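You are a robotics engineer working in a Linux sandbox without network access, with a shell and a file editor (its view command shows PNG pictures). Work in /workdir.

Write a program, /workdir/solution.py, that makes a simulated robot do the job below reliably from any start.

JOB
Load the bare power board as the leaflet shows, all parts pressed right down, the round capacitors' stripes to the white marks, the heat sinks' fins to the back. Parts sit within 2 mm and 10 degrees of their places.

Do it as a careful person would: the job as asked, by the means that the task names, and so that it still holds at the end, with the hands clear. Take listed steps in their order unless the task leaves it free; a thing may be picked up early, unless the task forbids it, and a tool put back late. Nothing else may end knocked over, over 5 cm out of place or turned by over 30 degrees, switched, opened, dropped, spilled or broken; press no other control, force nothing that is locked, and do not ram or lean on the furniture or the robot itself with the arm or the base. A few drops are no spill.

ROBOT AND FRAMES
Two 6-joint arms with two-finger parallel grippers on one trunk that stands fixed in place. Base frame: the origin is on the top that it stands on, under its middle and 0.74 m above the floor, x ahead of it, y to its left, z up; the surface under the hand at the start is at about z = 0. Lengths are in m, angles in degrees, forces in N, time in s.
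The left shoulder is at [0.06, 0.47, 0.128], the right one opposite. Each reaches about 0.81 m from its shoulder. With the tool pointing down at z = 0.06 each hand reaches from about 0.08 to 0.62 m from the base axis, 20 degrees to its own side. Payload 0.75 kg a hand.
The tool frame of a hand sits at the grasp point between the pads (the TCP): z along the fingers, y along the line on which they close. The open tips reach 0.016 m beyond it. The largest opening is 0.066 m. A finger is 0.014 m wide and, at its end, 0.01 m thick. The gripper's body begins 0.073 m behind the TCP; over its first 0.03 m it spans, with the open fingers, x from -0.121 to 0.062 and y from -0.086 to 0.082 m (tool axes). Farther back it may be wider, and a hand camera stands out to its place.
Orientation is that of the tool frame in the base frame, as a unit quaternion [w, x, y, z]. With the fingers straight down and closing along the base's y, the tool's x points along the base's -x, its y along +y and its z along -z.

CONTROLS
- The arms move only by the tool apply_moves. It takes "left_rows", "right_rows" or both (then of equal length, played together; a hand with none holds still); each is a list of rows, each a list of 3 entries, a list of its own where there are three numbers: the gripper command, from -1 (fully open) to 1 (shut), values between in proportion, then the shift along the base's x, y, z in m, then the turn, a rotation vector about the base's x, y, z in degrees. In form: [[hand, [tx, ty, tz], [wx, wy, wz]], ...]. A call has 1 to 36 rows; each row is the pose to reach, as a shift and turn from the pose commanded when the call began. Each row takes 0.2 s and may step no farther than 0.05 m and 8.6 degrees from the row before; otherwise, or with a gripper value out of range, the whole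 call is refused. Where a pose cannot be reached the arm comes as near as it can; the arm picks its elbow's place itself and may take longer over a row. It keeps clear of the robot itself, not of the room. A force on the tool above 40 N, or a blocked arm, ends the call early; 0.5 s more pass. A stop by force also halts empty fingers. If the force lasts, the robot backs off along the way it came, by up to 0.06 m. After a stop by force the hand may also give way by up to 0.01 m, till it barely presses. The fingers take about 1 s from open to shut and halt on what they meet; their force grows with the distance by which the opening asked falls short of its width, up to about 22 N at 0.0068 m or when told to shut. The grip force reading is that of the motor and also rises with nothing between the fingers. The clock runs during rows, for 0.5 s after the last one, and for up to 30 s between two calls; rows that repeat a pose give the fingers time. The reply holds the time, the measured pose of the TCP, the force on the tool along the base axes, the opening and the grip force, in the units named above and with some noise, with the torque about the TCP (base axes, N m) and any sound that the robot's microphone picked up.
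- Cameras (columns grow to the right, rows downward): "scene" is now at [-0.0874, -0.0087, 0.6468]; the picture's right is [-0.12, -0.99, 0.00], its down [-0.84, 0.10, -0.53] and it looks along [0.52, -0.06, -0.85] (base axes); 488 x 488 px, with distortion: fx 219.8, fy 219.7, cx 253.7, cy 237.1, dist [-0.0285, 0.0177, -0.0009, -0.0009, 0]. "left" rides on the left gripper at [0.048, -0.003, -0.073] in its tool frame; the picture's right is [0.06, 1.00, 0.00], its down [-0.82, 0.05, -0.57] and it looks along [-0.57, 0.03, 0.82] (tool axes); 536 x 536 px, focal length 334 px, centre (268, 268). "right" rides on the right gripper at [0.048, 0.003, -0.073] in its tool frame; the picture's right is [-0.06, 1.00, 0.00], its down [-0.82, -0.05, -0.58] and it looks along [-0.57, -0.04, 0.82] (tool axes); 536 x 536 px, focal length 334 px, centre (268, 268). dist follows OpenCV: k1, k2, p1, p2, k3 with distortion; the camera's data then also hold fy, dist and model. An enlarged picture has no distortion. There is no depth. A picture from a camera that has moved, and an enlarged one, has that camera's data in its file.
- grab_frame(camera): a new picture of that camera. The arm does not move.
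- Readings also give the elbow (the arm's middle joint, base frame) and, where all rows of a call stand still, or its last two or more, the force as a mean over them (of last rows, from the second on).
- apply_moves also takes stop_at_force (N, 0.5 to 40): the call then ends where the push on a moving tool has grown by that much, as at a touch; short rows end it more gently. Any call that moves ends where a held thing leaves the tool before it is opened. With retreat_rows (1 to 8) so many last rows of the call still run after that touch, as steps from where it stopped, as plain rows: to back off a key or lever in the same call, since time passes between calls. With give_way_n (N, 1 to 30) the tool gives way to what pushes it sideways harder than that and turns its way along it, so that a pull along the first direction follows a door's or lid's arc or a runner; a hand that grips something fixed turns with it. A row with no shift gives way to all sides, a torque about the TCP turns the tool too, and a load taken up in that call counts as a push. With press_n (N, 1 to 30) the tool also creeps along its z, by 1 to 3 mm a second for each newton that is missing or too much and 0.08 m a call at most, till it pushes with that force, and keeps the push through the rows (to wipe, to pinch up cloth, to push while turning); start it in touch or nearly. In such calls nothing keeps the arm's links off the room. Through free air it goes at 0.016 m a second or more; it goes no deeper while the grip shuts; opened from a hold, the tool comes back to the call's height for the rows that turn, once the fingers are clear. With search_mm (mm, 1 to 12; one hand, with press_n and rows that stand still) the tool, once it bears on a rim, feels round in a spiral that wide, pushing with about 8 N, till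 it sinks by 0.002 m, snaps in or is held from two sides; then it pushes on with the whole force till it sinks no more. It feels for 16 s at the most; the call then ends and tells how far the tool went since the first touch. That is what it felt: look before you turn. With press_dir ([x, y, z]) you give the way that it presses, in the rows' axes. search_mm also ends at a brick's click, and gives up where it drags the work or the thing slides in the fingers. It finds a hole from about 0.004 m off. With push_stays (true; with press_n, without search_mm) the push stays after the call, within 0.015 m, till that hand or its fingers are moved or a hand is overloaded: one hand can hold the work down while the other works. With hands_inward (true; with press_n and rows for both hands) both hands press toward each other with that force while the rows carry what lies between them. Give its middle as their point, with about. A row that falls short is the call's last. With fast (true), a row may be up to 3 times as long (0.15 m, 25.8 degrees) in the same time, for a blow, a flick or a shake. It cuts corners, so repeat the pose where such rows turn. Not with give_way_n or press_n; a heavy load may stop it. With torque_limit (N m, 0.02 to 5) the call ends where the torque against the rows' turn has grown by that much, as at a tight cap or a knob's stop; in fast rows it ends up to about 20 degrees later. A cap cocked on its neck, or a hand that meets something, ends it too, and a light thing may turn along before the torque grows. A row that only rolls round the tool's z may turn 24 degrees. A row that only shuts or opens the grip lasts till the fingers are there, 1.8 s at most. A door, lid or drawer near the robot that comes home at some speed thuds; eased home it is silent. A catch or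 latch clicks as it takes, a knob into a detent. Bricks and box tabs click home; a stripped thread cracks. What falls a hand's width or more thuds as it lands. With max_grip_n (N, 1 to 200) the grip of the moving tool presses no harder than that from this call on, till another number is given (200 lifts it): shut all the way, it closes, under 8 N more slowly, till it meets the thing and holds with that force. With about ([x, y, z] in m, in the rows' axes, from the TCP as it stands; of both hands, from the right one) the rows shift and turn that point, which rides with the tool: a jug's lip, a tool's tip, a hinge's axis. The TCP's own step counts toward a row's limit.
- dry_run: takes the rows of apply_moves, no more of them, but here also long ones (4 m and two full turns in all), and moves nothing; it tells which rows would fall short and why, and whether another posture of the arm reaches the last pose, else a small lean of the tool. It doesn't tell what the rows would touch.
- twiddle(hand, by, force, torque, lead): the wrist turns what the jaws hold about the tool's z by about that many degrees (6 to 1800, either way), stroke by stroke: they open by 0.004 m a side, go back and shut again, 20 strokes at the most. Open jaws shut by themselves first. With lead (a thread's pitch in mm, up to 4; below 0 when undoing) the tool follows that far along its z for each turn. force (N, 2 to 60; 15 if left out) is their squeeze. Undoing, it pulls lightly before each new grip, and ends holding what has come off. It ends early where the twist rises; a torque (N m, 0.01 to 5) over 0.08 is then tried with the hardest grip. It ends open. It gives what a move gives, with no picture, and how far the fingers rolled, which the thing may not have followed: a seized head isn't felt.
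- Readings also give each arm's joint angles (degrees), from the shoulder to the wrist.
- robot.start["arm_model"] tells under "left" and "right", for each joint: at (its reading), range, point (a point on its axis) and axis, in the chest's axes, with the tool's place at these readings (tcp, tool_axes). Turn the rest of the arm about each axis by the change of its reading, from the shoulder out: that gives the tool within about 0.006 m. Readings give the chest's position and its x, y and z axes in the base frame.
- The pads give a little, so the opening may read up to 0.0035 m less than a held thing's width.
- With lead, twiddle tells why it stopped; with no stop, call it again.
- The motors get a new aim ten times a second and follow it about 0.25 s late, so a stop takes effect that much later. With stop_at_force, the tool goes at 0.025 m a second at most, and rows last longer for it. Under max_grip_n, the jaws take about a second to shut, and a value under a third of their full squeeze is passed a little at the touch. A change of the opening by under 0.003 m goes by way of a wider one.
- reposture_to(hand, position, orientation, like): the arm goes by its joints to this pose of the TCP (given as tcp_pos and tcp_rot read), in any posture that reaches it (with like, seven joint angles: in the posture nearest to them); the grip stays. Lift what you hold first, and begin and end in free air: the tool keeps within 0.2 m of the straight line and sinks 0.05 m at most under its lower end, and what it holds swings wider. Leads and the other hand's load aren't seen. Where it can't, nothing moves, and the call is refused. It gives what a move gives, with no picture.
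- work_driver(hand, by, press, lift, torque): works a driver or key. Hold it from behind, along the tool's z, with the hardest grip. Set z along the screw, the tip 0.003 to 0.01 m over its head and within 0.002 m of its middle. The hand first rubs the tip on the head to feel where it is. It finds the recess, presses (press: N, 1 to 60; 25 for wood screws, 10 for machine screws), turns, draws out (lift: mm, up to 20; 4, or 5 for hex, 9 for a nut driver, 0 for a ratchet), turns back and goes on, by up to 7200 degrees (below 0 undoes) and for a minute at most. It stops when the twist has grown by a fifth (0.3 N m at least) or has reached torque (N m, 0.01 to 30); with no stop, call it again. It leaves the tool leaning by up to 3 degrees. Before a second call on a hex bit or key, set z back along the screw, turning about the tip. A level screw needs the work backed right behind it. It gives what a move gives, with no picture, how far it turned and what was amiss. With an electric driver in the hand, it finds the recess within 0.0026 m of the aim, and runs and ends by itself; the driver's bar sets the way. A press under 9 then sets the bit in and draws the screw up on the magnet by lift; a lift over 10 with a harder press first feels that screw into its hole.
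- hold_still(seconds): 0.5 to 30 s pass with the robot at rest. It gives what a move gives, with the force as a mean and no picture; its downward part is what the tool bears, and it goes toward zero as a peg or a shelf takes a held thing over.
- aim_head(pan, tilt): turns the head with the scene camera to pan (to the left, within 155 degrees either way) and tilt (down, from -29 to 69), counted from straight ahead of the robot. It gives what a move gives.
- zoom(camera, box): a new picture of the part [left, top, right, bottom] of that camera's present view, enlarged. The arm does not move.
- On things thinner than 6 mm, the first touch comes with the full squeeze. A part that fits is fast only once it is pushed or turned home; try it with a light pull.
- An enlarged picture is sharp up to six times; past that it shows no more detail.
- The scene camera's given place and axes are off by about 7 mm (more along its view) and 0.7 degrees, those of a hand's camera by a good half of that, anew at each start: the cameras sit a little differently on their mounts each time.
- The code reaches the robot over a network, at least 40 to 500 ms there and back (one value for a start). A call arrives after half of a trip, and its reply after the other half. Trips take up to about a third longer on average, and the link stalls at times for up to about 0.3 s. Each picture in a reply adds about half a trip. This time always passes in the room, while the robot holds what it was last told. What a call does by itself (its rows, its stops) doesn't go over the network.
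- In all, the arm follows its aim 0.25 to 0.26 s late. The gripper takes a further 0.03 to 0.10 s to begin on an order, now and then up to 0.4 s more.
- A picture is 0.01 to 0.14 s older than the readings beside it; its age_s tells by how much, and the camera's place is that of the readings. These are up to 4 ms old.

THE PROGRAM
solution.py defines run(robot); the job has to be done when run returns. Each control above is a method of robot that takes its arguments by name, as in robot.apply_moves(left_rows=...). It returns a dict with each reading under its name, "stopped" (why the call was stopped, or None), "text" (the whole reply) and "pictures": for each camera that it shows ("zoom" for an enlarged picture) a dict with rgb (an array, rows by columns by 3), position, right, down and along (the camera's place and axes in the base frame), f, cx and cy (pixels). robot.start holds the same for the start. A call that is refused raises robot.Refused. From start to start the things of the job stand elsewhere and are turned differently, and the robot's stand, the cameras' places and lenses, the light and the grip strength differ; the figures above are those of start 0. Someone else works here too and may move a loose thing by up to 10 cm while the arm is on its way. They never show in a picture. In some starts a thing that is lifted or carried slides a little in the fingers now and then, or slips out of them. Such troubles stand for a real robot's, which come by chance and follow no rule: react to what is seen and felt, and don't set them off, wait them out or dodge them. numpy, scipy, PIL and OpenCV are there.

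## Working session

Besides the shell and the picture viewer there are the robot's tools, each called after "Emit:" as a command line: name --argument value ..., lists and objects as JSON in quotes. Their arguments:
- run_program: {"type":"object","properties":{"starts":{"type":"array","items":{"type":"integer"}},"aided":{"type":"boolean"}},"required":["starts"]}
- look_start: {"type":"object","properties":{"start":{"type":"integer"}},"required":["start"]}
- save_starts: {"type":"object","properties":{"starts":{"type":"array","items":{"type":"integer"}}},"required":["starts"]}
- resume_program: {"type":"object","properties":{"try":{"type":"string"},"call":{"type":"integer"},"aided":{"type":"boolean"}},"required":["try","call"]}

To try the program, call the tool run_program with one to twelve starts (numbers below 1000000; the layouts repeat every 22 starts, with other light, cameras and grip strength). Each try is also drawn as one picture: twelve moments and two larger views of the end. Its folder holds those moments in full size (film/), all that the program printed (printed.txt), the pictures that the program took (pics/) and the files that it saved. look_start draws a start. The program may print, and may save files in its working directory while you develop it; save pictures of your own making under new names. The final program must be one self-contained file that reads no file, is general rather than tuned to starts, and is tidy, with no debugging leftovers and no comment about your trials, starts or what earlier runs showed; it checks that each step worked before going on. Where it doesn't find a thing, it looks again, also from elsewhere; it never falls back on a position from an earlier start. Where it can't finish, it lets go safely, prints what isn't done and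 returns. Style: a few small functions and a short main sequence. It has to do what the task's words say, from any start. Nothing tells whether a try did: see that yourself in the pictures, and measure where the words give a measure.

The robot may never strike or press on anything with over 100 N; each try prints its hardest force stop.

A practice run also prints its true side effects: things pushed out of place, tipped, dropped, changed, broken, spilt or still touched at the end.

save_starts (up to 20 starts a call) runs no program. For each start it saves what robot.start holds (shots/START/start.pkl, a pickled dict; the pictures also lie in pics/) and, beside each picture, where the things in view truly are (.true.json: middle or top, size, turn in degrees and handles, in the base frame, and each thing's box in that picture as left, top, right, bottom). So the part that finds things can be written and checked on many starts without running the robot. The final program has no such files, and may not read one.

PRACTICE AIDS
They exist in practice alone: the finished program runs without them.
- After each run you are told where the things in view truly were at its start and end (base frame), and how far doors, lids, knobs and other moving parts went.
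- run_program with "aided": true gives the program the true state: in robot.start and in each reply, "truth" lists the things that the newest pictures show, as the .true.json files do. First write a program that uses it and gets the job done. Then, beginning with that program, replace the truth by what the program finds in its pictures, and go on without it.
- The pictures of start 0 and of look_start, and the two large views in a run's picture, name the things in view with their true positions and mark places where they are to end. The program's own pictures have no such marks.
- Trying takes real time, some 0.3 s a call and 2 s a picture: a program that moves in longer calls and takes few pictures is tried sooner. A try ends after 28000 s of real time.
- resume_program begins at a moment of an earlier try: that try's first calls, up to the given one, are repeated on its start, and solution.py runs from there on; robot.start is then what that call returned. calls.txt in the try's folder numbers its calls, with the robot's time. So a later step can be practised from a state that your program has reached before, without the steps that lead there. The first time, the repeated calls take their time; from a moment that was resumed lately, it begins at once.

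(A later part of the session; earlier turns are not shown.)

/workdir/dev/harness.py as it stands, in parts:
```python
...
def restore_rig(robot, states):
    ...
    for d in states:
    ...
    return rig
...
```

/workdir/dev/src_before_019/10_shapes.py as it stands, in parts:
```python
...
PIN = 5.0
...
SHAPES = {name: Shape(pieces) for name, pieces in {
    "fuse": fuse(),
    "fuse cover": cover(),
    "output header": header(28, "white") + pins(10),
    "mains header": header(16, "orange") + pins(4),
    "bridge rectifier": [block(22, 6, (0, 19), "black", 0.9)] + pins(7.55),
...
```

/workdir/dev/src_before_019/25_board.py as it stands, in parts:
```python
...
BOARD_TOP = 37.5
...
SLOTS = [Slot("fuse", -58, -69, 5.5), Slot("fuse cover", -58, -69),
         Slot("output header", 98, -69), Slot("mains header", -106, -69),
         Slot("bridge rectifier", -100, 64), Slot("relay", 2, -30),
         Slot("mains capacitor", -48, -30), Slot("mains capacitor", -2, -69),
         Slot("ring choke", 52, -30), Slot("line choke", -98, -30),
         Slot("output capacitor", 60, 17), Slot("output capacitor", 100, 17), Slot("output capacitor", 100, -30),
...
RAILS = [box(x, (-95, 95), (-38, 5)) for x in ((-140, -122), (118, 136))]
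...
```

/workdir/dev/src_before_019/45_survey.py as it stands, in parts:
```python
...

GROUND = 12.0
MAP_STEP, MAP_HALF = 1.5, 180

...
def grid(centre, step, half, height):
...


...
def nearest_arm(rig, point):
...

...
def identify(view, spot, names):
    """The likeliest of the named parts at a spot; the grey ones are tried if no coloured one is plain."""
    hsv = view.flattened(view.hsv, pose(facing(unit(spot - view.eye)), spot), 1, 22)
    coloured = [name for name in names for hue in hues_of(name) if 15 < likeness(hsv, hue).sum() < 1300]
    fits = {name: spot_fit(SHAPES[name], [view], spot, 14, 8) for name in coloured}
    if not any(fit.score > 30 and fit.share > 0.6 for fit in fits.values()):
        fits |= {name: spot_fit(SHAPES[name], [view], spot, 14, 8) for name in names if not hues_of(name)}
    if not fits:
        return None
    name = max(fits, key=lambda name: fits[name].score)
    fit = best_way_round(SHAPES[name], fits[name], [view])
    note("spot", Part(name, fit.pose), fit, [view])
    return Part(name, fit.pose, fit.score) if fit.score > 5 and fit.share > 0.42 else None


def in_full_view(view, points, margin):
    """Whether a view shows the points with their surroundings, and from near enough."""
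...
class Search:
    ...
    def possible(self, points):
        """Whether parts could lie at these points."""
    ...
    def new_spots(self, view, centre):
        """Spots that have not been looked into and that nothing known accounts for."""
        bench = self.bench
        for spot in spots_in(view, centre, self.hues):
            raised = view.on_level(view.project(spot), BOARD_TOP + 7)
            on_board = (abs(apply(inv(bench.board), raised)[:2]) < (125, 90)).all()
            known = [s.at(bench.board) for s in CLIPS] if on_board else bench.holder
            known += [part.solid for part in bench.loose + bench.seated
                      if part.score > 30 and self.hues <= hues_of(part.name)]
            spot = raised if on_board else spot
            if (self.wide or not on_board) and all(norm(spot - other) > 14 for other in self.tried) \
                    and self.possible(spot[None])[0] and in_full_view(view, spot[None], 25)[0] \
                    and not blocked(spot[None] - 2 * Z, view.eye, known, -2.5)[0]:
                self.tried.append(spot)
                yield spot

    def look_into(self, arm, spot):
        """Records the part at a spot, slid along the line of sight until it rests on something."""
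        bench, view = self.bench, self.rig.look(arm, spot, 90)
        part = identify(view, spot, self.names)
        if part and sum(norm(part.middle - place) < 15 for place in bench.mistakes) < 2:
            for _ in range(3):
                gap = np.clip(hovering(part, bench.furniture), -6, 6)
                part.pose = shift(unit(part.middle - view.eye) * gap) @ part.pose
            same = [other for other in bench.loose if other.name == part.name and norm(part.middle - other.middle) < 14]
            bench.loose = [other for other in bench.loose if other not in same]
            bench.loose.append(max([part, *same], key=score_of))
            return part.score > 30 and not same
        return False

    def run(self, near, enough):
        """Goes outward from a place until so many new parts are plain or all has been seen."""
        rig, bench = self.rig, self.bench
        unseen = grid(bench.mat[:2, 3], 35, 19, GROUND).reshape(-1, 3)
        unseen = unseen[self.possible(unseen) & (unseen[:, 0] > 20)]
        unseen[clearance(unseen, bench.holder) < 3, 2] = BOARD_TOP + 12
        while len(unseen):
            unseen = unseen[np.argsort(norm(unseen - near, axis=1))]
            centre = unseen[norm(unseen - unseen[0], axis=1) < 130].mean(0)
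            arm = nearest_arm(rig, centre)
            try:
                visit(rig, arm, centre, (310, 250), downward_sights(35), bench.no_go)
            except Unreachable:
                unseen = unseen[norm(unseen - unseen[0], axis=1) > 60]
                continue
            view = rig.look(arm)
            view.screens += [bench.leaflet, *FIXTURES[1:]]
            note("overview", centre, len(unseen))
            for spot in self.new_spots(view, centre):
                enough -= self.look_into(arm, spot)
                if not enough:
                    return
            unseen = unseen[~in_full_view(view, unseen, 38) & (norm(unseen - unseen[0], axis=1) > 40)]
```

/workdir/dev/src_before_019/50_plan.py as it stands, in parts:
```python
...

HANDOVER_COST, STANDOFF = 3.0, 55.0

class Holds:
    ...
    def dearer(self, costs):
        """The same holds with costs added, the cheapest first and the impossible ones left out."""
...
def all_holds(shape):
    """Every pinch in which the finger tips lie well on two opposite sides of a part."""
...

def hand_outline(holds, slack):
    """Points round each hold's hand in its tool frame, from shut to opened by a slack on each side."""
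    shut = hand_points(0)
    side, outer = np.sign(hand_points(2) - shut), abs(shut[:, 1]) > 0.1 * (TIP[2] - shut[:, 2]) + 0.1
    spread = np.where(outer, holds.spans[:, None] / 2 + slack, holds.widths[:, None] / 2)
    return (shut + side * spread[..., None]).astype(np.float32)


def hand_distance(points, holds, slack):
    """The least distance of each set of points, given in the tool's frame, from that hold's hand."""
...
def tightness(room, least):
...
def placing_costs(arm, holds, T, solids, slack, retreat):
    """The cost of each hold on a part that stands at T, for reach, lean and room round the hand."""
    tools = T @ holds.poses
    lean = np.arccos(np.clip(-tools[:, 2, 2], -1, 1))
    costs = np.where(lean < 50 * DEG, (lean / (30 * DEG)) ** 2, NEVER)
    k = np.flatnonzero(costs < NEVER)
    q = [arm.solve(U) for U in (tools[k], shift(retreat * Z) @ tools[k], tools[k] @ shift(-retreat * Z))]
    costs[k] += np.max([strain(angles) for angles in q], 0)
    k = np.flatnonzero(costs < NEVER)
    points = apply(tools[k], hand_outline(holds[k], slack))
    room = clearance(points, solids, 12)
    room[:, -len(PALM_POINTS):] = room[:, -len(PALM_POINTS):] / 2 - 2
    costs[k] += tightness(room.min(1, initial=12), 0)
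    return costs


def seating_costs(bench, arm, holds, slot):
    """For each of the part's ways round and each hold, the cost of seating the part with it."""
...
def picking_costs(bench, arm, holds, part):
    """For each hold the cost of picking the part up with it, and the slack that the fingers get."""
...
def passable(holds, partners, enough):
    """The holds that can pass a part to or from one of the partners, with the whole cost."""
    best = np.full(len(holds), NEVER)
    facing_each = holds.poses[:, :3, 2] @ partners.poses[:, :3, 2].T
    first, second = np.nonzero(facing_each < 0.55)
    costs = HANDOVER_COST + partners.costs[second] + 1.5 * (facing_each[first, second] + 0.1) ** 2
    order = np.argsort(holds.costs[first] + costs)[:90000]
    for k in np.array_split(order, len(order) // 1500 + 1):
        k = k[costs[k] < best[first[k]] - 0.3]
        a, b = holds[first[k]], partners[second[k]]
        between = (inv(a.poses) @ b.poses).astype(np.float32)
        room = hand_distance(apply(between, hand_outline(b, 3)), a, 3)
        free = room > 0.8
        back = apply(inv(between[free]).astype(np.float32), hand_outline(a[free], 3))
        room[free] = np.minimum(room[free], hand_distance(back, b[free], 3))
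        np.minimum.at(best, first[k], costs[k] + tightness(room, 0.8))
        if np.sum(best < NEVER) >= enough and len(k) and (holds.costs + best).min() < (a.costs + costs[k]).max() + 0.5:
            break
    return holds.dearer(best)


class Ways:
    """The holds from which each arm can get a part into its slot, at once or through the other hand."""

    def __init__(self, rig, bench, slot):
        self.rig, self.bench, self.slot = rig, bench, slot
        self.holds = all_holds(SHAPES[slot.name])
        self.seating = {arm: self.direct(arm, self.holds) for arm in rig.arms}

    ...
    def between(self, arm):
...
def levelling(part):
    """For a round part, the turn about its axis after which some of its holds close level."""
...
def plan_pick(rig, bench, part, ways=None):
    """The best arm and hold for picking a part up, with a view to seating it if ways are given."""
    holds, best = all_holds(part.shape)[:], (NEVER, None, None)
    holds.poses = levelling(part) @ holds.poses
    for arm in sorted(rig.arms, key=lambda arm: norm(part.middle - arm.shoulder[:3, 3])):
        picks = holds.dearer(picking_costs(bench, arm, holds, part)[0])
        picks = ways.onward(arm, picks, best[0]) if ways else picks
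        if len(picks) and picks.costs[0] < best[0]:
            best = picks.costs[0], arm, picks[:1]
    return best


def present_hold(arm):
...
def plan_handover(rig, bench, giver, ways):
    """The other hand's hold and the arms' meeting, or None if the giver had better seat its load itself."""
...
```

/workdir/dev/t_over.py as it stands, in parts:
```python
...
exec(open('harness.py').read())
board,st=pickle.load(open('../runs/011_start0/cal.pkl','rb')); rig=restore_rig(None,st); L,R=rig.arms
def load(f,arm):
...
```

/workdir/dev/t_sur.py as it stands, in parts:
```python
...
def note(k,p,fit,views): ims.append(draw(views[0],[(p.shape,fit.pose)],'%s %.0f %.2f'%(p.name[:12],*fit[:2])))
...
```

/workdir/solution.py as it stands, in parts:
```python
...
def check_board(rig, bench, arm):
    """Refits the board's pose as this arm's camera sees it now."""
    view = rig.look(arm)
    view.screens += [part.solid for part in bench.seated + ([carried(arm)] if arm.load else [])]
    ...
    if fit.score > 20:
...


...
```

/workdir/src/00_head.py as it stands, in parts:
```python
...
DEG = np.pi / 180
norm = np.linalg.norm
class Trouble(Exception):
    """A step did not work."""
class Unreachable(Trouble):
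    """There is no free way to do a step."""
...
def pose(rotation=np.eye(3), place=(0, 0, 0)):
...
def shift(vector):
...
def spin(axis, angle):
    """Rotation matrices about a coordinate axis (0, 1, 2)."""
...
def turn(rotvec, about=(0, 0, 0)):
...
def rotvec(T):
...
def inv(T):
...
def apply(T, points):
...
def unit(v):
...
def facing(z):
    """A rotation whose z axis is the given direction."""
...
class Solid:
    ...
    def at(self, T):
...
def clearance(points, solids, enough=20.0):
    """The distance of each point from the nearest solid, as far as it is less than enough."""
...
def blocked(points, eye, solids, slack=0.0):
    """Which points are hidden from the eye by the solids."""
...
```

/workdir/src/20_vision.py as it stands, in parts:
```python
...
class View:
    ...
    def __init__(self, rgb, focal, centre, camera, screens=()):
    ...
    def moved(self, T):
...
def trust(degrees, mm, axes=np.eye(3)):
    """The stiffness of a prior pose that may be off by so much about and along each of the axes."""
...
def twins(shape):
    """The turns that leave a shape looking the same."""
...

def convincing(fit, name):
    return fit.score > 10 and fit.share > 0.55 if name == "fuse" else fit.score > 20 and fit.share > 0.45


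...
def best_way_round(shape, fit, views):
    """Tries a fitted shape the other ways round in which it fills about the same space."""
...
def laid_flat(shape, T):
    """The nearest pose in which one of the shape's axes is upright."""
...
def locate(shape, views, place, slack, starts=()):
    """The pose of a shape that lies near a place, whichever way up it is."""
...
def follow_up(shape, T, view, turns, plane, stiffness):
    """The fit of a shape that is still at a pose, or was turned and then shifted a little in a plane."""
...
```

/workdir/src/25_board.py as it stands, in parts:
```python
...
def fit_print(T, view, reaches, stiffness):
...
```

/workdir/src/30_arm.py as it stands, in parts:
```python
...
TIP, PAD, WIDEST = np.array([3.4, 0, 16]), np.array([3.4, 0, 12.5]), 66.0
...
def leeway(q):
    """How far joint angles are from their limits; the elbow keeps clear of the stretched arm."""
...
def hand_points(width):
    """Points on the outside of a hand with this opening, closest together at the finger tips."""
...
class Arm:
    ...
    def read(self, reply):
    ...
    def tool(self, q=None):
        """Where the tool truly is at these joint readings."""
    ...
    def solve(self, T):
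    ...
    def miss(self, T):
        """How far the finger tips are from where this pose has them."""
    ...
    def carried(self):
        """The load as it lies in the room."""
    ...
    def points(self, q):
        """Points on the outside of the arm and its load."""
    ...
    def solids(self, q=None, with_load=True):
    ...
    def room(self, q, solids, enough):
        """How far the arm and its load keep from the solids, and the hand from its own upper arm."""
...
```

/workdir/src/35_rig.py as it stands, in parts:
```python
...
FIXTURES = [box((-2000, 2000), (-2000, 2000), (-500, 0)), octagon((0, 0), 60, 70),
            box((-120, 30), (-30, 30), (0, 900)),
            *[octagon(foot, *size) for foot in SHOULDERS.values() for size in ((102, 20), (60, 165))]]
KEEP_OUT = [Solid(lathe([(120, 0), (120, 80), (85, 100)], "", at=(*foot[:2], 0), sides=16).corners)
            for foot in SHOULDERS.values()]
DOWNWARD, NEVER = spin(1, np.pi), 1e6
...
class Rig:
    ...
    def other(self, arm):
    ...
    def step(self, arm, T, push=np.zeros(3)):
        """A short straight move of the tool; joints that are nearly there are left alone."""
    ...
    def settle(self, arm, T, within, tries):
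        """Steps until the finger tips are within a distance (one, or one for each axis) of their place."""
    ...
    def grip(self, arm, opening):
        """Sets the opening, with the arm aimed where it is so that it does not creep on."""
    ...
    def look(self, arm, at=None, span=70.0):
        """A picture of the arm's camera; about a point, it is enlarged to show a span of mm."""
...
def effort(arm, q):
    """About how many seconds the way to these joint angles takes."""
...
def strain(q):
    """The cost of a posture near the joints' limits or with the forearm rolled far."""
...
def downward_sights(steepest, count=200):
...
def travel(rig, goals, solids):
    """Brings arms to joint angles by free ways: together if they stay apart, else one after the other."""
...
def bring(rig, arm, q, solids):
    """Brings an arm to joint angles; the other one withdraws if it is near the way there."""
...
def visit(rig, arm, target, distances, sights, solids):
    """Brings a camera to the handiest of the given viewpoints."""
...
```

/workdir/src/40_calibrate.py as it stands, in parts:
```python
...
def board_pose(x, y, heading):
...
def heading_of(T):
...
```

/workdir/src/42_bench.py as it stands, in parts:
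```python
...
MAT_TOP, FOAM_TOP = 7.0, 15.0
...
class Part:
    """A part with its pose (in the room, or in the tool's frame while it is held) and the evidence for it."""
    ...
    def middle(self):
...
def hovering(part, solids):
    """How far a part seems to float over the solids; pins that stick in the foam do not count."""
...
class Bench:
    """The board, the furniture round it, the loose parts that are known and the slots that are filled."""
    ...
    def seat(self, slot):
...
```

```bash
cd /workdir; python3 - <<'E'
def sub(f,a,b):
    t=open(f).read(); assert t.count(a)==1,(f,a,t.count(a))
    open(f,'w').write(t.replace(a,b))
f='src/20_vision.py'
sub(f,'''def convincing(fit, name):
    return fit.score > 10 and fit.share > 0.55 if name == "fuse" else fit.score > 20 and fit.share > 0.45
''','''def convincing(fit):
    return fit.score > 8 and fit.share > 0.53
''')
f='src/45_survey.py'
t=open(f).read()
t=t[:t.index('    def look_into')]+'''    def look_into(self, arm, spot):
        """Records the part at a spot, slid along the line of sight until it rests on something; gives it if new."""
        bench, view = self.bench, self.rig.look(arm, spot, 90)
        part = identify(view, spot, self.names)
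        if not part or sum(norm(part.middle - place) < 15 for place in bench.mistakes) > 1:
            return None
        for _ in range(3):
            gap = np.clip(hovering(part, bench.furniture), -6, 6)
            part.pose = shift(unit(part.middle - view.eye) * gap) @ part.pose
        same = [other for other in bench.loose if other.name == part.name and norm(part.middle - other.middle) < 14]
        bench.loose = [other for other in bench.loose if other not in same] + [max([part, *same], key=score_of)]
        return None if same else part

    def parts(self, near):
        """New parts, sought outward from a place: a plain one at once, doubtful ones when their view is done."""
        rig, bench = self.rig, self.bench
        unseen = grid(bench.mat[:2, 3], 35, 19, GROUND).reshape(-1, 3)
        unseen = unseen[self.possible(unseen) & (unseen[:, 0] > 20)]
        unseen[clearance(unseen, bench.holder) < 3, 2] = BOARD_TOP + 12
        while len(unseen):
            unseen = unseen[np.argsort(norm(unseen - near, axis=1))]
            centre = unseen[norm(unseen - unseen[0], axis=1) < 130].mean(0)
            arm, found = nearest_arm(rig, centre), []
            try:
                visit(rig, arm, centre, (310, 250), downward_sights(35), bench.no_go)
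            except Unreachable:
                unseen = unseen[norm(unseen - unseen[0], axis=1) > 60]
                continue
            view = rig.look(arm)
            view.screens += [bench.leaflet, *FIXTURES[1:]]
            note("overview", centre, len(unseen))
            for spot in self.new_spots(view, centre):
                found += filter(None, [self.look_into(arm, spot)])
                if len(self.names) == 1 and found and found[-1].score > PLAIN:
                    break
            else:
                unseen = unseen[~in_full_view(view, unseen, 38) & (norm(unseen - unseen[0], axis=1) > 40)]
            yield from sorted(found, key=score_of, reverse=True)
'''
t=t.replace("part.score > 30 and self.hues","part.score > PLAIN and self.hues").replace("fit.score > 30 and fit.share > 0.6","fit.score > PLAIN and fit.share > 0.6")
t=t.replace("GROUND = 12.0\n","GROUND, PLAIN = 12.0, 30.0\n")
open(f,'w').write(t)

f='src/50_plan.py'
sub(f,"HANDOVER_COST, STANDOFF = 3.0, 55.0","HANDOVER_COST, HANDOVER_SLACK, STANDOFF = 3.0, 4.0, 55.0")
sub(f,"room = clearance(points, solids, 12)","room = clearance(points, solids + KEEP_OUT, 12)")
sub(f,'''        room = hand_distance(apply(between, hand_outline(b, 3)), a, 3)
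        free = room > 0.8
        back = apply(inv(between[free]).astype(np.float32), hand_outline(a[free], 3))
        room[free] = np.minimum(room[free], hand_distance(back, b[free], 3))
        np.minimum.at(best, first[k], costs[k] + tightness(room, 0.8))
''','''        room = hand_distance(apply(between, hand_outline(b, HANDOVER_SLACK)), a, HANDOVER_SLACK)
        free = room > 1.3
        back = apply(inv(between[free]).astype(np.float32), hand_outline(a[free], HANDOVER_SLACK))
        room[free] = np.minimum(room[free], hand_distance(back, b[free], HANDOVER_SLACK))
        np.minimum.at(best, first[k], costs[k] + 2 * tightness(room, 1.3))
''')
sub(f,'''    def __init__(self, rig, bench, slot):
        self.rig, self.bench, self.slot = rig, bench, slot
        self.holds = all_holds(SHAPES[slot.name])
''','''    def __init__(self, rig, bench, slot, failures=0):
        self.rig, self.bench, self.slot = rig, bench, slot
        self.holds = shuffled(all_holds(SHAPES[slot.name]), failures)
''')
sub(f,'''def hand_outline(''','''def shuffled(holds, failures):
    """The holds with their costs varied, so that after a failure others are chosen."""
    rng = np.random.default_rng(failures)
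    return holds.dearer(min(failures, 3) * 0.5 * (1 + np.sin(holds.poses[:, :3, 1:3].reshape(-1, 6) @ rng.normal(0, 2, 6))))


def hand_outline(''')
sub(f,"holds, best = all_holds(part.shape)[:], (NEVER, None, None)","holds, best = (ways.holds if ways else all_holds(part.shape))[:], (NEVER, None, None)")
sub(f,'''        if min(leeway(a).min(), leeway(b).min()) > 0 and clearance(taker.points(b), solids).min() > 15 \\
                and clearance(giver.points(a), solids + taker.solids(b[0])[:2]).min() > 15:
''','''        if min(leeway(a).min(), leeway(b).min()) > 0 and taker.room(b, solids, 16).min() > 15 \\
                and giver.room(a, solids + taker.solids(b[0])[:2], 16).min() > 15:
''')
E
cat > dev/t_plan.py <<'E'
from lib import *
board,st=pickle.load(open('../runs/011_start0/cal.pkl','rb')); rig=restore_rig(None,st); L,R=rig.arms
b=Bench(board); rng=np.random.default_rng(int(sys.argv[1]))
def desc(h): 
    G=h.poses[0]; return f"close{G[:3,1].round(1)} app{G[:3,2].round(1)} pad{apply(G,PAD).round(0)} w{h.widths[0]:.0f}".replace(' 0. ','0').replace('  ',' ')
seen=set()
for slot in SLOTS:
    t=time.process_time(); sh=SHAPES[slot.name]; w=Ways(rig,b,slot); t1=time.process_time()-t
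    print(slot.name,len(w.holds),[(len(w.seating[a]),round(w.seating[a].costs[0],1)) for a in rig.arms],'t %.1f'%t1)
    if slot.name not in seen and (len(sys.argv)<3 or any(a in slot.name for a in sys.argv[2:])):
      seen.add(slot.name)
      for Rx in (spin(0,90*DEG),spin(0,180*DEG),spin(1,90*DEG))[:1 if slot.name=='fuse' else 3]:
        Rr=spin(2,rng.uniform(0,7))@Rx; T=pose(Rr,(rng.uniform(230,450),-85+rng.choice([-1,1])*rng.uniform(220,380),0)); T[2,3]=15-apply(T,sh.corners)[:,2].min()
        p=Part(slot.name,T); b.loose=[p]; t=time.process_time(); c,arm,h=plan_pick(rig,b,p,w); t2=time.process_time()-t
        print('  up',T[2,:3].round(0),'%.1f'%c,'t %.1f'%t2,end=' ')
        b.loose=[]
        for k in range(4):
            if arm is None: break
            print('|',desc(h),end=' ')
            arm.load=Part(slot.name,inv(h.poses[0])); arm.width=h.widths[0]-1; o=rig.other(arm); ph=present_hold(arm)
            t=time.process_time()
            try: plan=plan_handover(rig,b,arm,w)
            except Trouble as e: print(e); plan=None
            arm.load=None
            if plan is None: break
            n=plan[0]; room=hand_distance(apply(inv(ph.poses)@n.poses,hand_outline(n,4)),ph,4)
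            print('room %.1f t %.1f'%(room[0],time.process_time()-t),end=' '); arm,h=o,n
        print()
    b.filled.append(slot)
E
cd dev; time python3 t_plan.py 1 | cut -c1-260
```

```text
fuse 2208 [(120, np.float64(2.2)), (120, np.float64(2.2))] t 2.0
  up [0. 1. 0.] 3.9 t 0.2 | close[0.01.] app[0-1. 0.] pad[0 2. -0.] w6 
fuse cover 2644 [(560, np.float64(0.5)), (528, np.float64(0.5))] t 0.8
  up [0. 1. 0.] 5.0 t 0.2 | close[ 1. -0. 0.] app[-0. -1.  0.3] pad[-0. 2. 6.] w39 room 6.0 t 0.7 | close[-0. -1. 0.] app[-0. 0-1.] pad[0.09.] w15 
  up [ 0.  0. -1.] 5.9 t 0.2 | close[ 1. -0. 0.] app[0.01.] pad[-0. 0 4.] w39 room 6.0 t 1.3 | close[-0. -1. 0.] app[-0. 0-1.] pad[0.09.] w15 
  up [-1.  0.  0.] 6.5 t 0.2 | close[-0. -1. 0.] app[ 1. -0. -0.] pad[-15. 0 7.] w15 room 5.2 t 0.7 | close[-0. -1. 0.] app[-0.3 0 -1. ] pad[0.08.] w15 
output header 2080 [(40, np.float64(6.2)), (420, np.float64(0.4))] t 0.6
  up [0. 1. 0.] 5.5 t 0.1 | close[-1. 0 0.] app[-0. -1. -0.] pad[0. 1. 6.] w28 room 4.5 t 0.7 | close[0. 1. 0.] app[00-1.] pad[-0. -0. 8.] w10 
  up [ 0.  0. -1.] 9.6 t 0.7 | close[-0. -1. 0.] app[0.01.] pad[0.04.] w10 room 3.4 t 0.7 | close[-1. 0 0.] app[-0. -1. -0.] pad[0. 1. 6.] w28 room 4.5 t 0.6 | close[0. 1. 0.] app[00-1.] pad[-0. -0. 8.] w10 
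  up [-1.  0.  0.] 10.0 t 0.8 | close[-0. -1. 0.] app[ 0.7 -0. -0.7] pad[-1. 0 8.] w10 
mains header 1760 [(334, np.float64(0.4)), (312, np.float64(0.4))] t 0.4
  up [0. 1. 0.] 10.2 t 2.6 | close[-1. 0 0.] app[-0. -1. -0.] pad[0. 1. 2.] w16 room 2.1 t 0.8 | close[-0. -1. 0.] app[-0. 0-1.] pad[0010.] w10 
  up [ 0.  0. -1.] 9.7 t 4.2 | close[-0. -1. 0.] app[0.01.] pad[0.01.] w10 room 4.0 t 1.3 | close[0. 1. 0.] app[00-1.] pad[-0. -0. 12.] w10 
  up [-1.  0.  0.] 10.2 t 1.5 | close[-0. -1. 0.] app[ 0.7 -0. -0.7] pad[-2. 0 9.] w10 
bridge rectifier 2144 [(472, np.float64(0.9)), (382, np.float64(1.0))] t 0.6
  up [0. 1. 0.] 10.3 t 0.1 | close[ 1. -0. 0.] app[-0. -1.  0.3] pad[-0. 3. 4.] w22 room 3.2 t 0.7 | close[0. 1. 0.] app[ 0.3 0 -1. ] pad[-0. -0. 11.] w6 
  up [ 0.  0. -1.] 8.1 t 0.3 | close[-0. -1. 0.] app[-0.3 0 1. ] pad[2.02.] w6 room 5.1 t 1.4 | close[0. 1. 0.] app[ 0.3 0 -1. ] pad[-1. -0. 14.] w6 
  up [-1.  0.  0.] 7.9 t 0.3 | close[-0. -1. 0.] app[ 1. -0. -0.] pad[-7. 0 2.] w6 room 4.7 t 0.7 | close[-0. -1. 0.] app[-0.3 0 -1. ] pad[ 1. 014.] w6 
relay 2672 [(370, np.float64(1.4)), (624, np.float64(0.3))] t 0.7
  up [0. 1. 0.] 5.9 t 0.1 | close[-1. 0 0.] app[-0. -1.  0.3] pad[0.08.] w20 room 3.5 t 0.7 | close[0. 1. 0.] app[00-1.] pad[-0. -0. 12.] w16 
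  up [ 0.  0. -1.] 6.6 t 0.2 | close[-0. -1. 0.] app[0.01.] pad[0.04.] w16 room 4.7 t 1.3 | close[ 1. -0. 0.] app[-0. -0. -1.] pad[-0. 012.] w20 
  up [-1.  0.  0.] 7.7 t 0.5 | close[-0. -1. 0.] app[ 1. -0.  0.3] pad[2.05.] w16 room 2.9 t 0.8 | close[ 1. -0. 0.] app[-0. -0. -1.] pad[-0. 012.] w20 
mains capacitor 2776 [(700, np.float64(0.8)), (656, np.float64(0.2))] t 0.9
  up [0. 1. 0.] 5.0 t 0.2 | close[-1. 0 0.] app[-0. -1. -0.] pad[0 1. 10.] w26 room 4.6 t 0.8 | close[-0. -1. 0.] app[-0. 0-1.] pad[0012.] w11 
  up [ 0.  0. -1.] 6.1 t 0.2 | close[0. 1. 0.] app[0.01.] pad[0-0. 7.] w11 room 5.5 t 1.2 | close[ 1. -0. 0.] app[-0. -0. -1.] pad[-0. 0 9.] w26 
  up [-1.  0.  0.] 7.1 t 0.3 | close[0. 1. 0.] app[1.00.] pad[-9. -0. 6.] w11 room 4.0 t 0.8 | close[0. 1. 0.] app[00-1.] pad[ 4. -0. 14.] w11 
mains capacitor 2776 [(508, np.float64(0.8)), (704, np.float64(0.2))] t 0.1
ring choke 1162 [(150, np.float64(2.6)), (418, np.float64(0.2))] t 0.8
  up [0. 1. 0.] 11.3 t 1.9 | close[-1. 0 0.] app[-0. -1.  0.3] pad[0013.] w24 room 3.0 t 0.7 | close[0. 1. 0.] app[ 0.5 0 -0.9] pad[ 2. -0. 19.] w11 
  up [ 0.  0. -1.] 10.8 t 0.4 | close[ 1. -0. 0.] app[0.01.] pad[-0. 0 1.] w22 room 5.9 t 1.2 | close[0. 1. 0.] app[ 0.5 0 -0.9] pad[-0. -0. 14.] w11 
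  up [-1.  0.  0.] 8.5 t 0.8 | close[0. 1. 0.] app[ 0.7 0 -0.7] pad[-0. -0. 14.] w11 
line choke 2464 [(516, np.float64(0.2)), (492, np.float64(0.3))] t 1.1
  up [0. 1. 0.] 4.9 t 0.2 | close[-1. 0 0.] app[-0. -1. -0.] pad[0. 2. 8.] w26 room 4.8 t 0.7 | close[-0. -1. 0.] app[-0. 0-1.] pad[0012.] w17 
  up [ 0.  0. -1.] 5.8 t 0.2 | close[ 1. -0. 0.] app[0.01.] pad[-0. 010.] w26 room 5.3 t 1.2 | close[-0. -1. 0.] app[-0. 0-1.] pad[0012.] w17 
  up [-1.  0.  0.] 7.2 t 0.2 | close[0. 1. 0.] app[1. 0 0.3] pad[ 3. -0. 5.] w18 room 4.2 t 0.8 | close[-1. 0 0.] app[00-1.] pad[0-0. 15.] w26 
output capacitor 4632 [(33, np.float64(6.1)), (915, np.float64(1.7))] t 2.1
  up [0. 1. 0.] 8.7 t 0.3 | close[-1. 0 0.] app[-0. -1. -0.] pad[0-1. 4.] w15 room 3.5 t 0.8 | close[-0. -1. 0.] app[-0. 0-1.] pad[0018.] w16 
  up [ 0.  0. -1.] 9.3 t 0.6 | close[0.9 0.50] app[0.01.] pad[-0. -0. 4.] w16 room 6.0 t 1.5 | close[-0.5 -0.9 0] app[-0. 0-1.] pad[0018.] w16 
  up [-1.  0.  0.] 14.3 t 2.8 | close[-0. -1. 0.] app[ 1. -0.  0.3] pad[-2. 0 4.] w16 room 3.4 t 0.8 | close[ 0.9 -0.5 0] app[ 0.4 0.6 -0.7] pad[0018.] w16 
output capacitor 4632 [(7, np.float64(7.3)), (924, np.float64(1.7))] t 0.1
output capacitor 4632 [(15, np.float64(6.3)), (936, np.float64(1.7))] t 0.1
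standby transformer 1748 [(36, np.float64(3.1)), (404, np.float64(0.3))] t 0.8
  up [0. 1. 0.] 5.2 t 0.2 | close[-1. 0 0.] app[-0. -1.  0.3] pad[0-0. 10.] w24 room 4.2 t 0.7 | close[-0. -1. 0.] app[-0. 0-1.] pad[0010.] w18 
  up [ 0.  0. -1.] 6.0 t 0.2 | close[-0. -1. 0.] app[0.01.] pad[0.07.] w18 room 4.9 t 1.4 | close[-1. 0 0.] app[00-1.] pad[0-0. 10.] w24 
  up [-1.  0.  0.] 8.0 t 0.1 | close[-0. -1. 0.] app[ 1. -0.  0.3] pad[ 3. 011.] w19 room 4.0 t 0.7 | close[ 1. -0. 0.] app[-0. -0. -1.] pad[-0. 016.] w24 
main transformer 1986 [(138, np.float64(3.4)), (656, np.float64(0.3))] t 2.0
  up [0. 1. 0.] 8.0 t 0.6 | close[ 1. -0. 0.] app[-0. -1.  0.3] pad[-0. 2. 10.] w40 room 6.0 t 0.8 | close[0. 1. 0.] app[ 0.5 0 -0.9] pad[-3. -0. 20.] w30 
  up [ 0.  0. -1.] 8.2 t 0.3 | close[ 1. -0. 0.] app[0.01.] pad[-0. 013.] w40 room 6.0 t 1.1 | close[0. 1. 0.] app[ 0.5 0 -0.9] pad[-3. -0. 20.] w30 
  up [-1.  0.  0.] 4.7 t 0.1 | close[-0. -1. 0.] app[ 1. -0. -0.] pad[-4. 015.] w30 room 4.9 t 0.7 | close[-1. 0 0.] app[00-1.] pad[0-0. 17.] w40 
heat sink 1488 [(52, np.float64(3.9)), (194, np.float64(1.2))] t 1.8
  up [0. 1. 0.] 10.3 t 0.5 | close[ 1. -0. 0.] app[-0. -1. 0.] pad[-0. 4. 7.] w46 room 5.9 t 0.8 | close[ 1. -0. 0.] app[0 0.5 -0.9] pad[-0. 2. 24.] w46 
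  up [ 0.  0. -1.] 6.9 t 0.2 | close[0. 1. 0.] app[0.01.] pad[0 2. 12.] w17 room 6.0 t 1.3 | close[-1. 0 0.] app[00-1.] pad[0 2. 14.] w46 
  up [-1.  0.  0.] 13.1 t 0.3 | close[0. 1. 0.] app[0.90 0.5] pad[-5. 2. 3.] w16 room 5.9 t 0.7 | close[ 1. -0. 0.] app[0 0.5 -0.9] pad[-0. 3. 13.] w46 Traceback (most recent call last):
  File "/workdir/dev/t_plan.py", line 9, in <module>
    print(slot.name,len(w.holds),[(len(w.seating[a]),round(w.seating[a].costs[0],1)) for a in rig.arms],'t %.1f'%t1)
                                                           ~~~~~~~~~~~~~~~~~~^^^
IndexError: index 0 is out of bounds for axis 0 with size 0

real	1m22.297s
user	1m4.648s
sys	0m5.570s
```

```bash
cd /workdir; cat > src/60_skills.py <<'E'
# ---------------------------------------------------------------- handling a part

def close_view(rig, bench, arm, part, unlike=None):
    """An enlarged picture of a part from a free line of sight, well apart from another one if given."""
    solids = bench.solids(part)
    corners = apply(part.pose, part.shape.hull.corners)
    corners = corners[corners[:, 2] > part.middle[2]]
    sights = [s for s in downward_sights(48) if unlike is None or s @ unlike < np.cos(38 * DEG)]
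    hidden = np.array([blocked(corners, part.middle - 150 * s, solids, 2).mean() for s in sights])
    try:
        visit(rig, arm, part.middle, (130, 175), np.array(sights)[hidden <= np.median(hidden)], bench.no_go)
    except Unreachable:
        visit(rig, arm, part.middle, (150, 200, 260), sights, bench.no_go)
    view = rig.look(arm, part.middle, 2 * part.shape.radius + 36)
    view.screens += [p.solid for p in bench.seated] + [s.at(bench.board) for s in RAILS]
    return view


def examine(rig, bench, part):
    """Measures a loose part's pose from two sides; if it is not there, it is struck from the record."""
    arm, shape = nearest_arm(rig, part.middle), part.shape
    views = [close_view(rig, bench, arm, part)]
    fit = locate(shape, views, part.middle, 14, [part.pose])
    note("first", part, fit, views)
    if convincing(fit):
        part.pose = fit.pose
        line = unit(part.middle - views[0].eye)
        views.append(close_view(rig, bench, arm, part, line))
        fit = locate(shape, views, part.middle, 8, [shift(along * line) @ part.pose for along in (-6, -3, 0, 3, 6)])
        note("examine", part, fit, views)
    if not convincing(fit):
        bench.forget(part)
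        return False
    part.pose, part.score = fit.pose, fit.score
    if part.name == "fuse":
        part.pose = part.pose @ levelling(part)
    bench.loose = [other for other in bench.loose if other is part or norm(other.middle - part.middle) > 7]
    return True


def seen_again(rig, arm, part):
    """The fit of a part that is already known well, as this arm's camera sees it now."""
    view = rig.look(arm, part.middle, 2 * part.shape.radius + 20)
    turns = [turn(angle * DEG * Z, part.middle) for angle in (0, -6, 6)]
    fit = follow_up(part.shape, part.pose, view, turns, facing(unit(part.middle - view.eye)).T[:2], trust(1.5, 1.5))
    note("again", part, fit, [view])
    return fit


def inspect(rig, arm, all_ways=False):
    """Measures how the load lies between the fingers; with all_ways, also which way round it is."""
    load, shape = arm.load, arm.load.shape
    view = rig.look(arm, arm.carried.middle, 2 * shape.radius + 18).moved(inv(arm.tool()))
    turns = [turn(angle * DEG * Y, PAD) for angle in (0, -7, 7, -14, 14, -22, 22, -32, 32)]
    fit = follow_up(shape, load.pose, view, turns, np.array([X, Z]), trust((4, 10, 4), (3, 0.7, 3)))
    note("inspect", load, fit, [view])
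    if all_ways or not convincing(fit):
        other = best_way_round(shape, fit, [view]) if convincing(fit) else locate(shape, [view], load.middle, 10)
        if other.score > fit.score + 10:
            note("other way", load, other, [view])
            fit = other
    if not convincing(fit):
        raise Unreachable(f"the {load.name} is not seen between the fingers")
    load.pose = fit.pose


def reach(rig, arm, part, hold, slack):
    """Slides the fingers round a part, which part() gives as it lies just then."""
    def goal():
        return part().pose @ hold.poses[0]

    depth = TIP[2] - apply(inv(hold.poses[0]), part().shape.corners)[:, 2].min()
    arm.opening = min(hold.spans[0] + 2 * slack, WIDEST)
    rig.settle(arm, goal() @ shift(-(depth + 4) * Z), 1.5, 3)
    rig.settle(arm, goal(), 1.2, 3)
    note("reached", arm.miss(goal()) @ goal()[:3, :3], arm.force)
    if norm(arm.miss(goal())) > 3:
        raise Trouble(f"the fingers did not get round the {part().name}")


def pinch(rig, arm, part, hold):
    """Shuts the fingers on a part and takes it as the load, squared up between them."""
    rig.grip(arm, 0)
    slip = inv(arm.tool()) @ part.pose @ hold.poses[0]
    note("pinch", part.name, arm.width, hold.widths[0], slip)
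    if not max(hold.widths[0] - 5, 1.2) < arm.width < hold.spans[0] + 2:
        raise Trouble(f"the fingers missed the {part.name}")
    slip = shift((apply(slip, PAD) - PAD) * (1, 0, 1)) @ turn(rotvec(slip) * Y, PAD)
    arm.load = Part(part.name, slip @ inv(hold.poses[0]))


def let_go(rig, arm, slack):
    opening = present_hold(arm).spans[0] + 2 * slack
    arm.load = None
    rig.grip(arm, opening)
    rig.step(arm, arm.tool() @ shift(-STANDOFF * Z))


def pick(rig, bench, part, arm, hold):
    slack = picking_costs(bench, arm, hold, part)[1][0]
    arm.opening = WIDEST
    bring(rig, arm, arm.solve(part.pose @ hold.poses[0] @ shift(-STANDOFF * Z)), bench.no_go)
    fit = seen_again(rig, arm, part)
    if not convincing(fit):
        raise Trouble(f"the {part.name} has moved")
    part.pose = fit.pose
    reach(rig, arm, lambda: part, hold, slack)
    pinch(rig, arm, part, hold)
    bench.loose.remove(part)
    rig.step(arm, shift(STANDOFF * Z) @ arm.tool())
    inspect(rig, arm, all_ways=True)


def hand_over(rig, bench, giver, hold, meeting):
    taker, planned = rig.other(giver), giver.load.pose
    taker.opening = min(hold.spans[0] + 24, WIDEST)
    travel(rig, dict(zip((giver, taker), meeting)), bench.no_go)
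    rig.grip(giver, 0)
    inspect(rig, giver)
    slid = apply(giver.load.pose, giver.load.shape.corners) - apply(planned, giver.load.shape.corners)
    if norm(slid, axis=1).max() > 3 and not len(passable(hold, present_hold(giver), 1)):
        raise Trouble(f"the {giver.load.name} has slid in the fingers")
    fit = seen_again(rig, taker, giver.carried)
    if not convincing(fit):
        raise Trouble(f"the {giver.load.name} is not seen from the other hand")
    offered = Part(giver.load.name, inv(giver.tool()) @ fit.pose)
    reach(rig, taker, lambda: Part(offered.name, giver.tool() @ offered.pose), hold, HANDOVER_SLACK)
    pinch(rig, taker, Part(offered.name, giver.tool() @ offered.pose), hold)
    let_go(rig, giver, 3)
    inspect(rig, taker, all_ways=True)


def set_down(rig, bench, arm):
    """Lays the load on a free piece of foam, in the hand's handiest attitude."""
    load = arm.load
    spots = np.concatenate([grid(foam.corners.mean(0), 30, 3, FOAM_TOP).reshape(-1, 3) for foam in bench.foams])
    room = clearance(spots, [part.solid for part in bench.loose] + bench.holder + KEEP_OUT, 70)
    options = []
    for (spot, free), heading in product(zip(spots, room), np.arange(8) * np.pi / 4):
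        T = pose(spin(2, heading) @ DOWNWARD) @ load.pose
        T = shift(spot - apply(T, load.shape.middle)) @ laid_flat(load.shape, T)
        lowest = np.r_[apply(T, load.shape.corners), apply(T @ inv(load.pose), hand_points(arm.gap))][:, 2].min()
        T = shift((FOAM_TOP + 1 - lowest) * Z) @ T @ inv(load.pose)
        q = arm.solve(np.array([T, shift(STANDOFF * Z) @ T]))
        options.append((strain(q).max() + effort(arm, q[0]) / 5 - free / 10, T))
    T = min(options, key=lambda option: option[0])[1]
    bring(rig, arm, arm.solve(shift(STANDOFF * Z) @ T), bench.no_go)
    rig.step(arm, T)
    bench.loose.append(arm.carried)
    let_go(rig, arm, 5)
E
cat > src/70_seat.py <<'E'
# ---------------------------------------------------------------- seating a part

ENTRY = {"fuse": 4.5, "fuse cover": 9.0}
HOME_FORCE = 22


def check_board(rig, bench, arm):
    """Refits the board's pose as this arm's camera sees it now."""
    view = rig.look(arm)
    view.screens += [part.solid for part in bench.seated + ([arm.carried] if arm.load else [])]
    fit = fit_print(bench.board, view, (2.5, 2, 1.5, 1, 1), trust((0.1, 0.1, 0.3), (1, 1, 0.4)))
    note("print", fit.score, fit.share, inv(bench.board) @ fit.pose)
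    if fit.score > 20:
        bench.board = board_pose(*fit.pose[:2, 3], heading_of(fit.pose))


def standing_proud(bench, slot, T):
    """How high the highest side of a part at this pose stands over its seat."""
    feet = np.array([X, -X, Y, -Y]) * SHAPES[slot.name].half * (1, 0 if slot.name == "fuse" else 0.5, 0) * 0.8
    return apply(inv(bench.seat(slot)) @ T, feet)[:, 2].max()


def insert(rig, bench, arm, slot):
    """Guides the load into its slot and presses it home."""
    def handiest():
        costs = seating_costs(bench, arm, present_hold(arm), slot)[:, 0]
        if costs.min() >= NEVER:
            raise Trouble(f"the {slot.name} lies badly in the fingers")
        return twins(arm.load.shape)[costs.argmin()]

    def above(height):
        return shift(height * Z) @ bench.seat(slot) @ twin @ inv(arm.load.pose)

    def sunk():
        return standing_proud(bench, slot, arm.carried.pose) < 2.4

    entry, twin = ENTRY.get(slot.name, PIN), handiest()
    bring(rig, arm, arm.solve(above(48)), bench.no_go)
    check_board(rig, bench, arm)
    inspect(rig, arm, all_ways=True)
    for _ in range(3):
        if seating_costs(bench, arm, present_hold(arm), slot)[twins(arm.load.shape).index(twin), 0] >= NEVER:
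            raise Trouble(f"the {slot.name} has slid in the fingers")
    bench.filled.append(slot)
E
```

```text
(no output)
```

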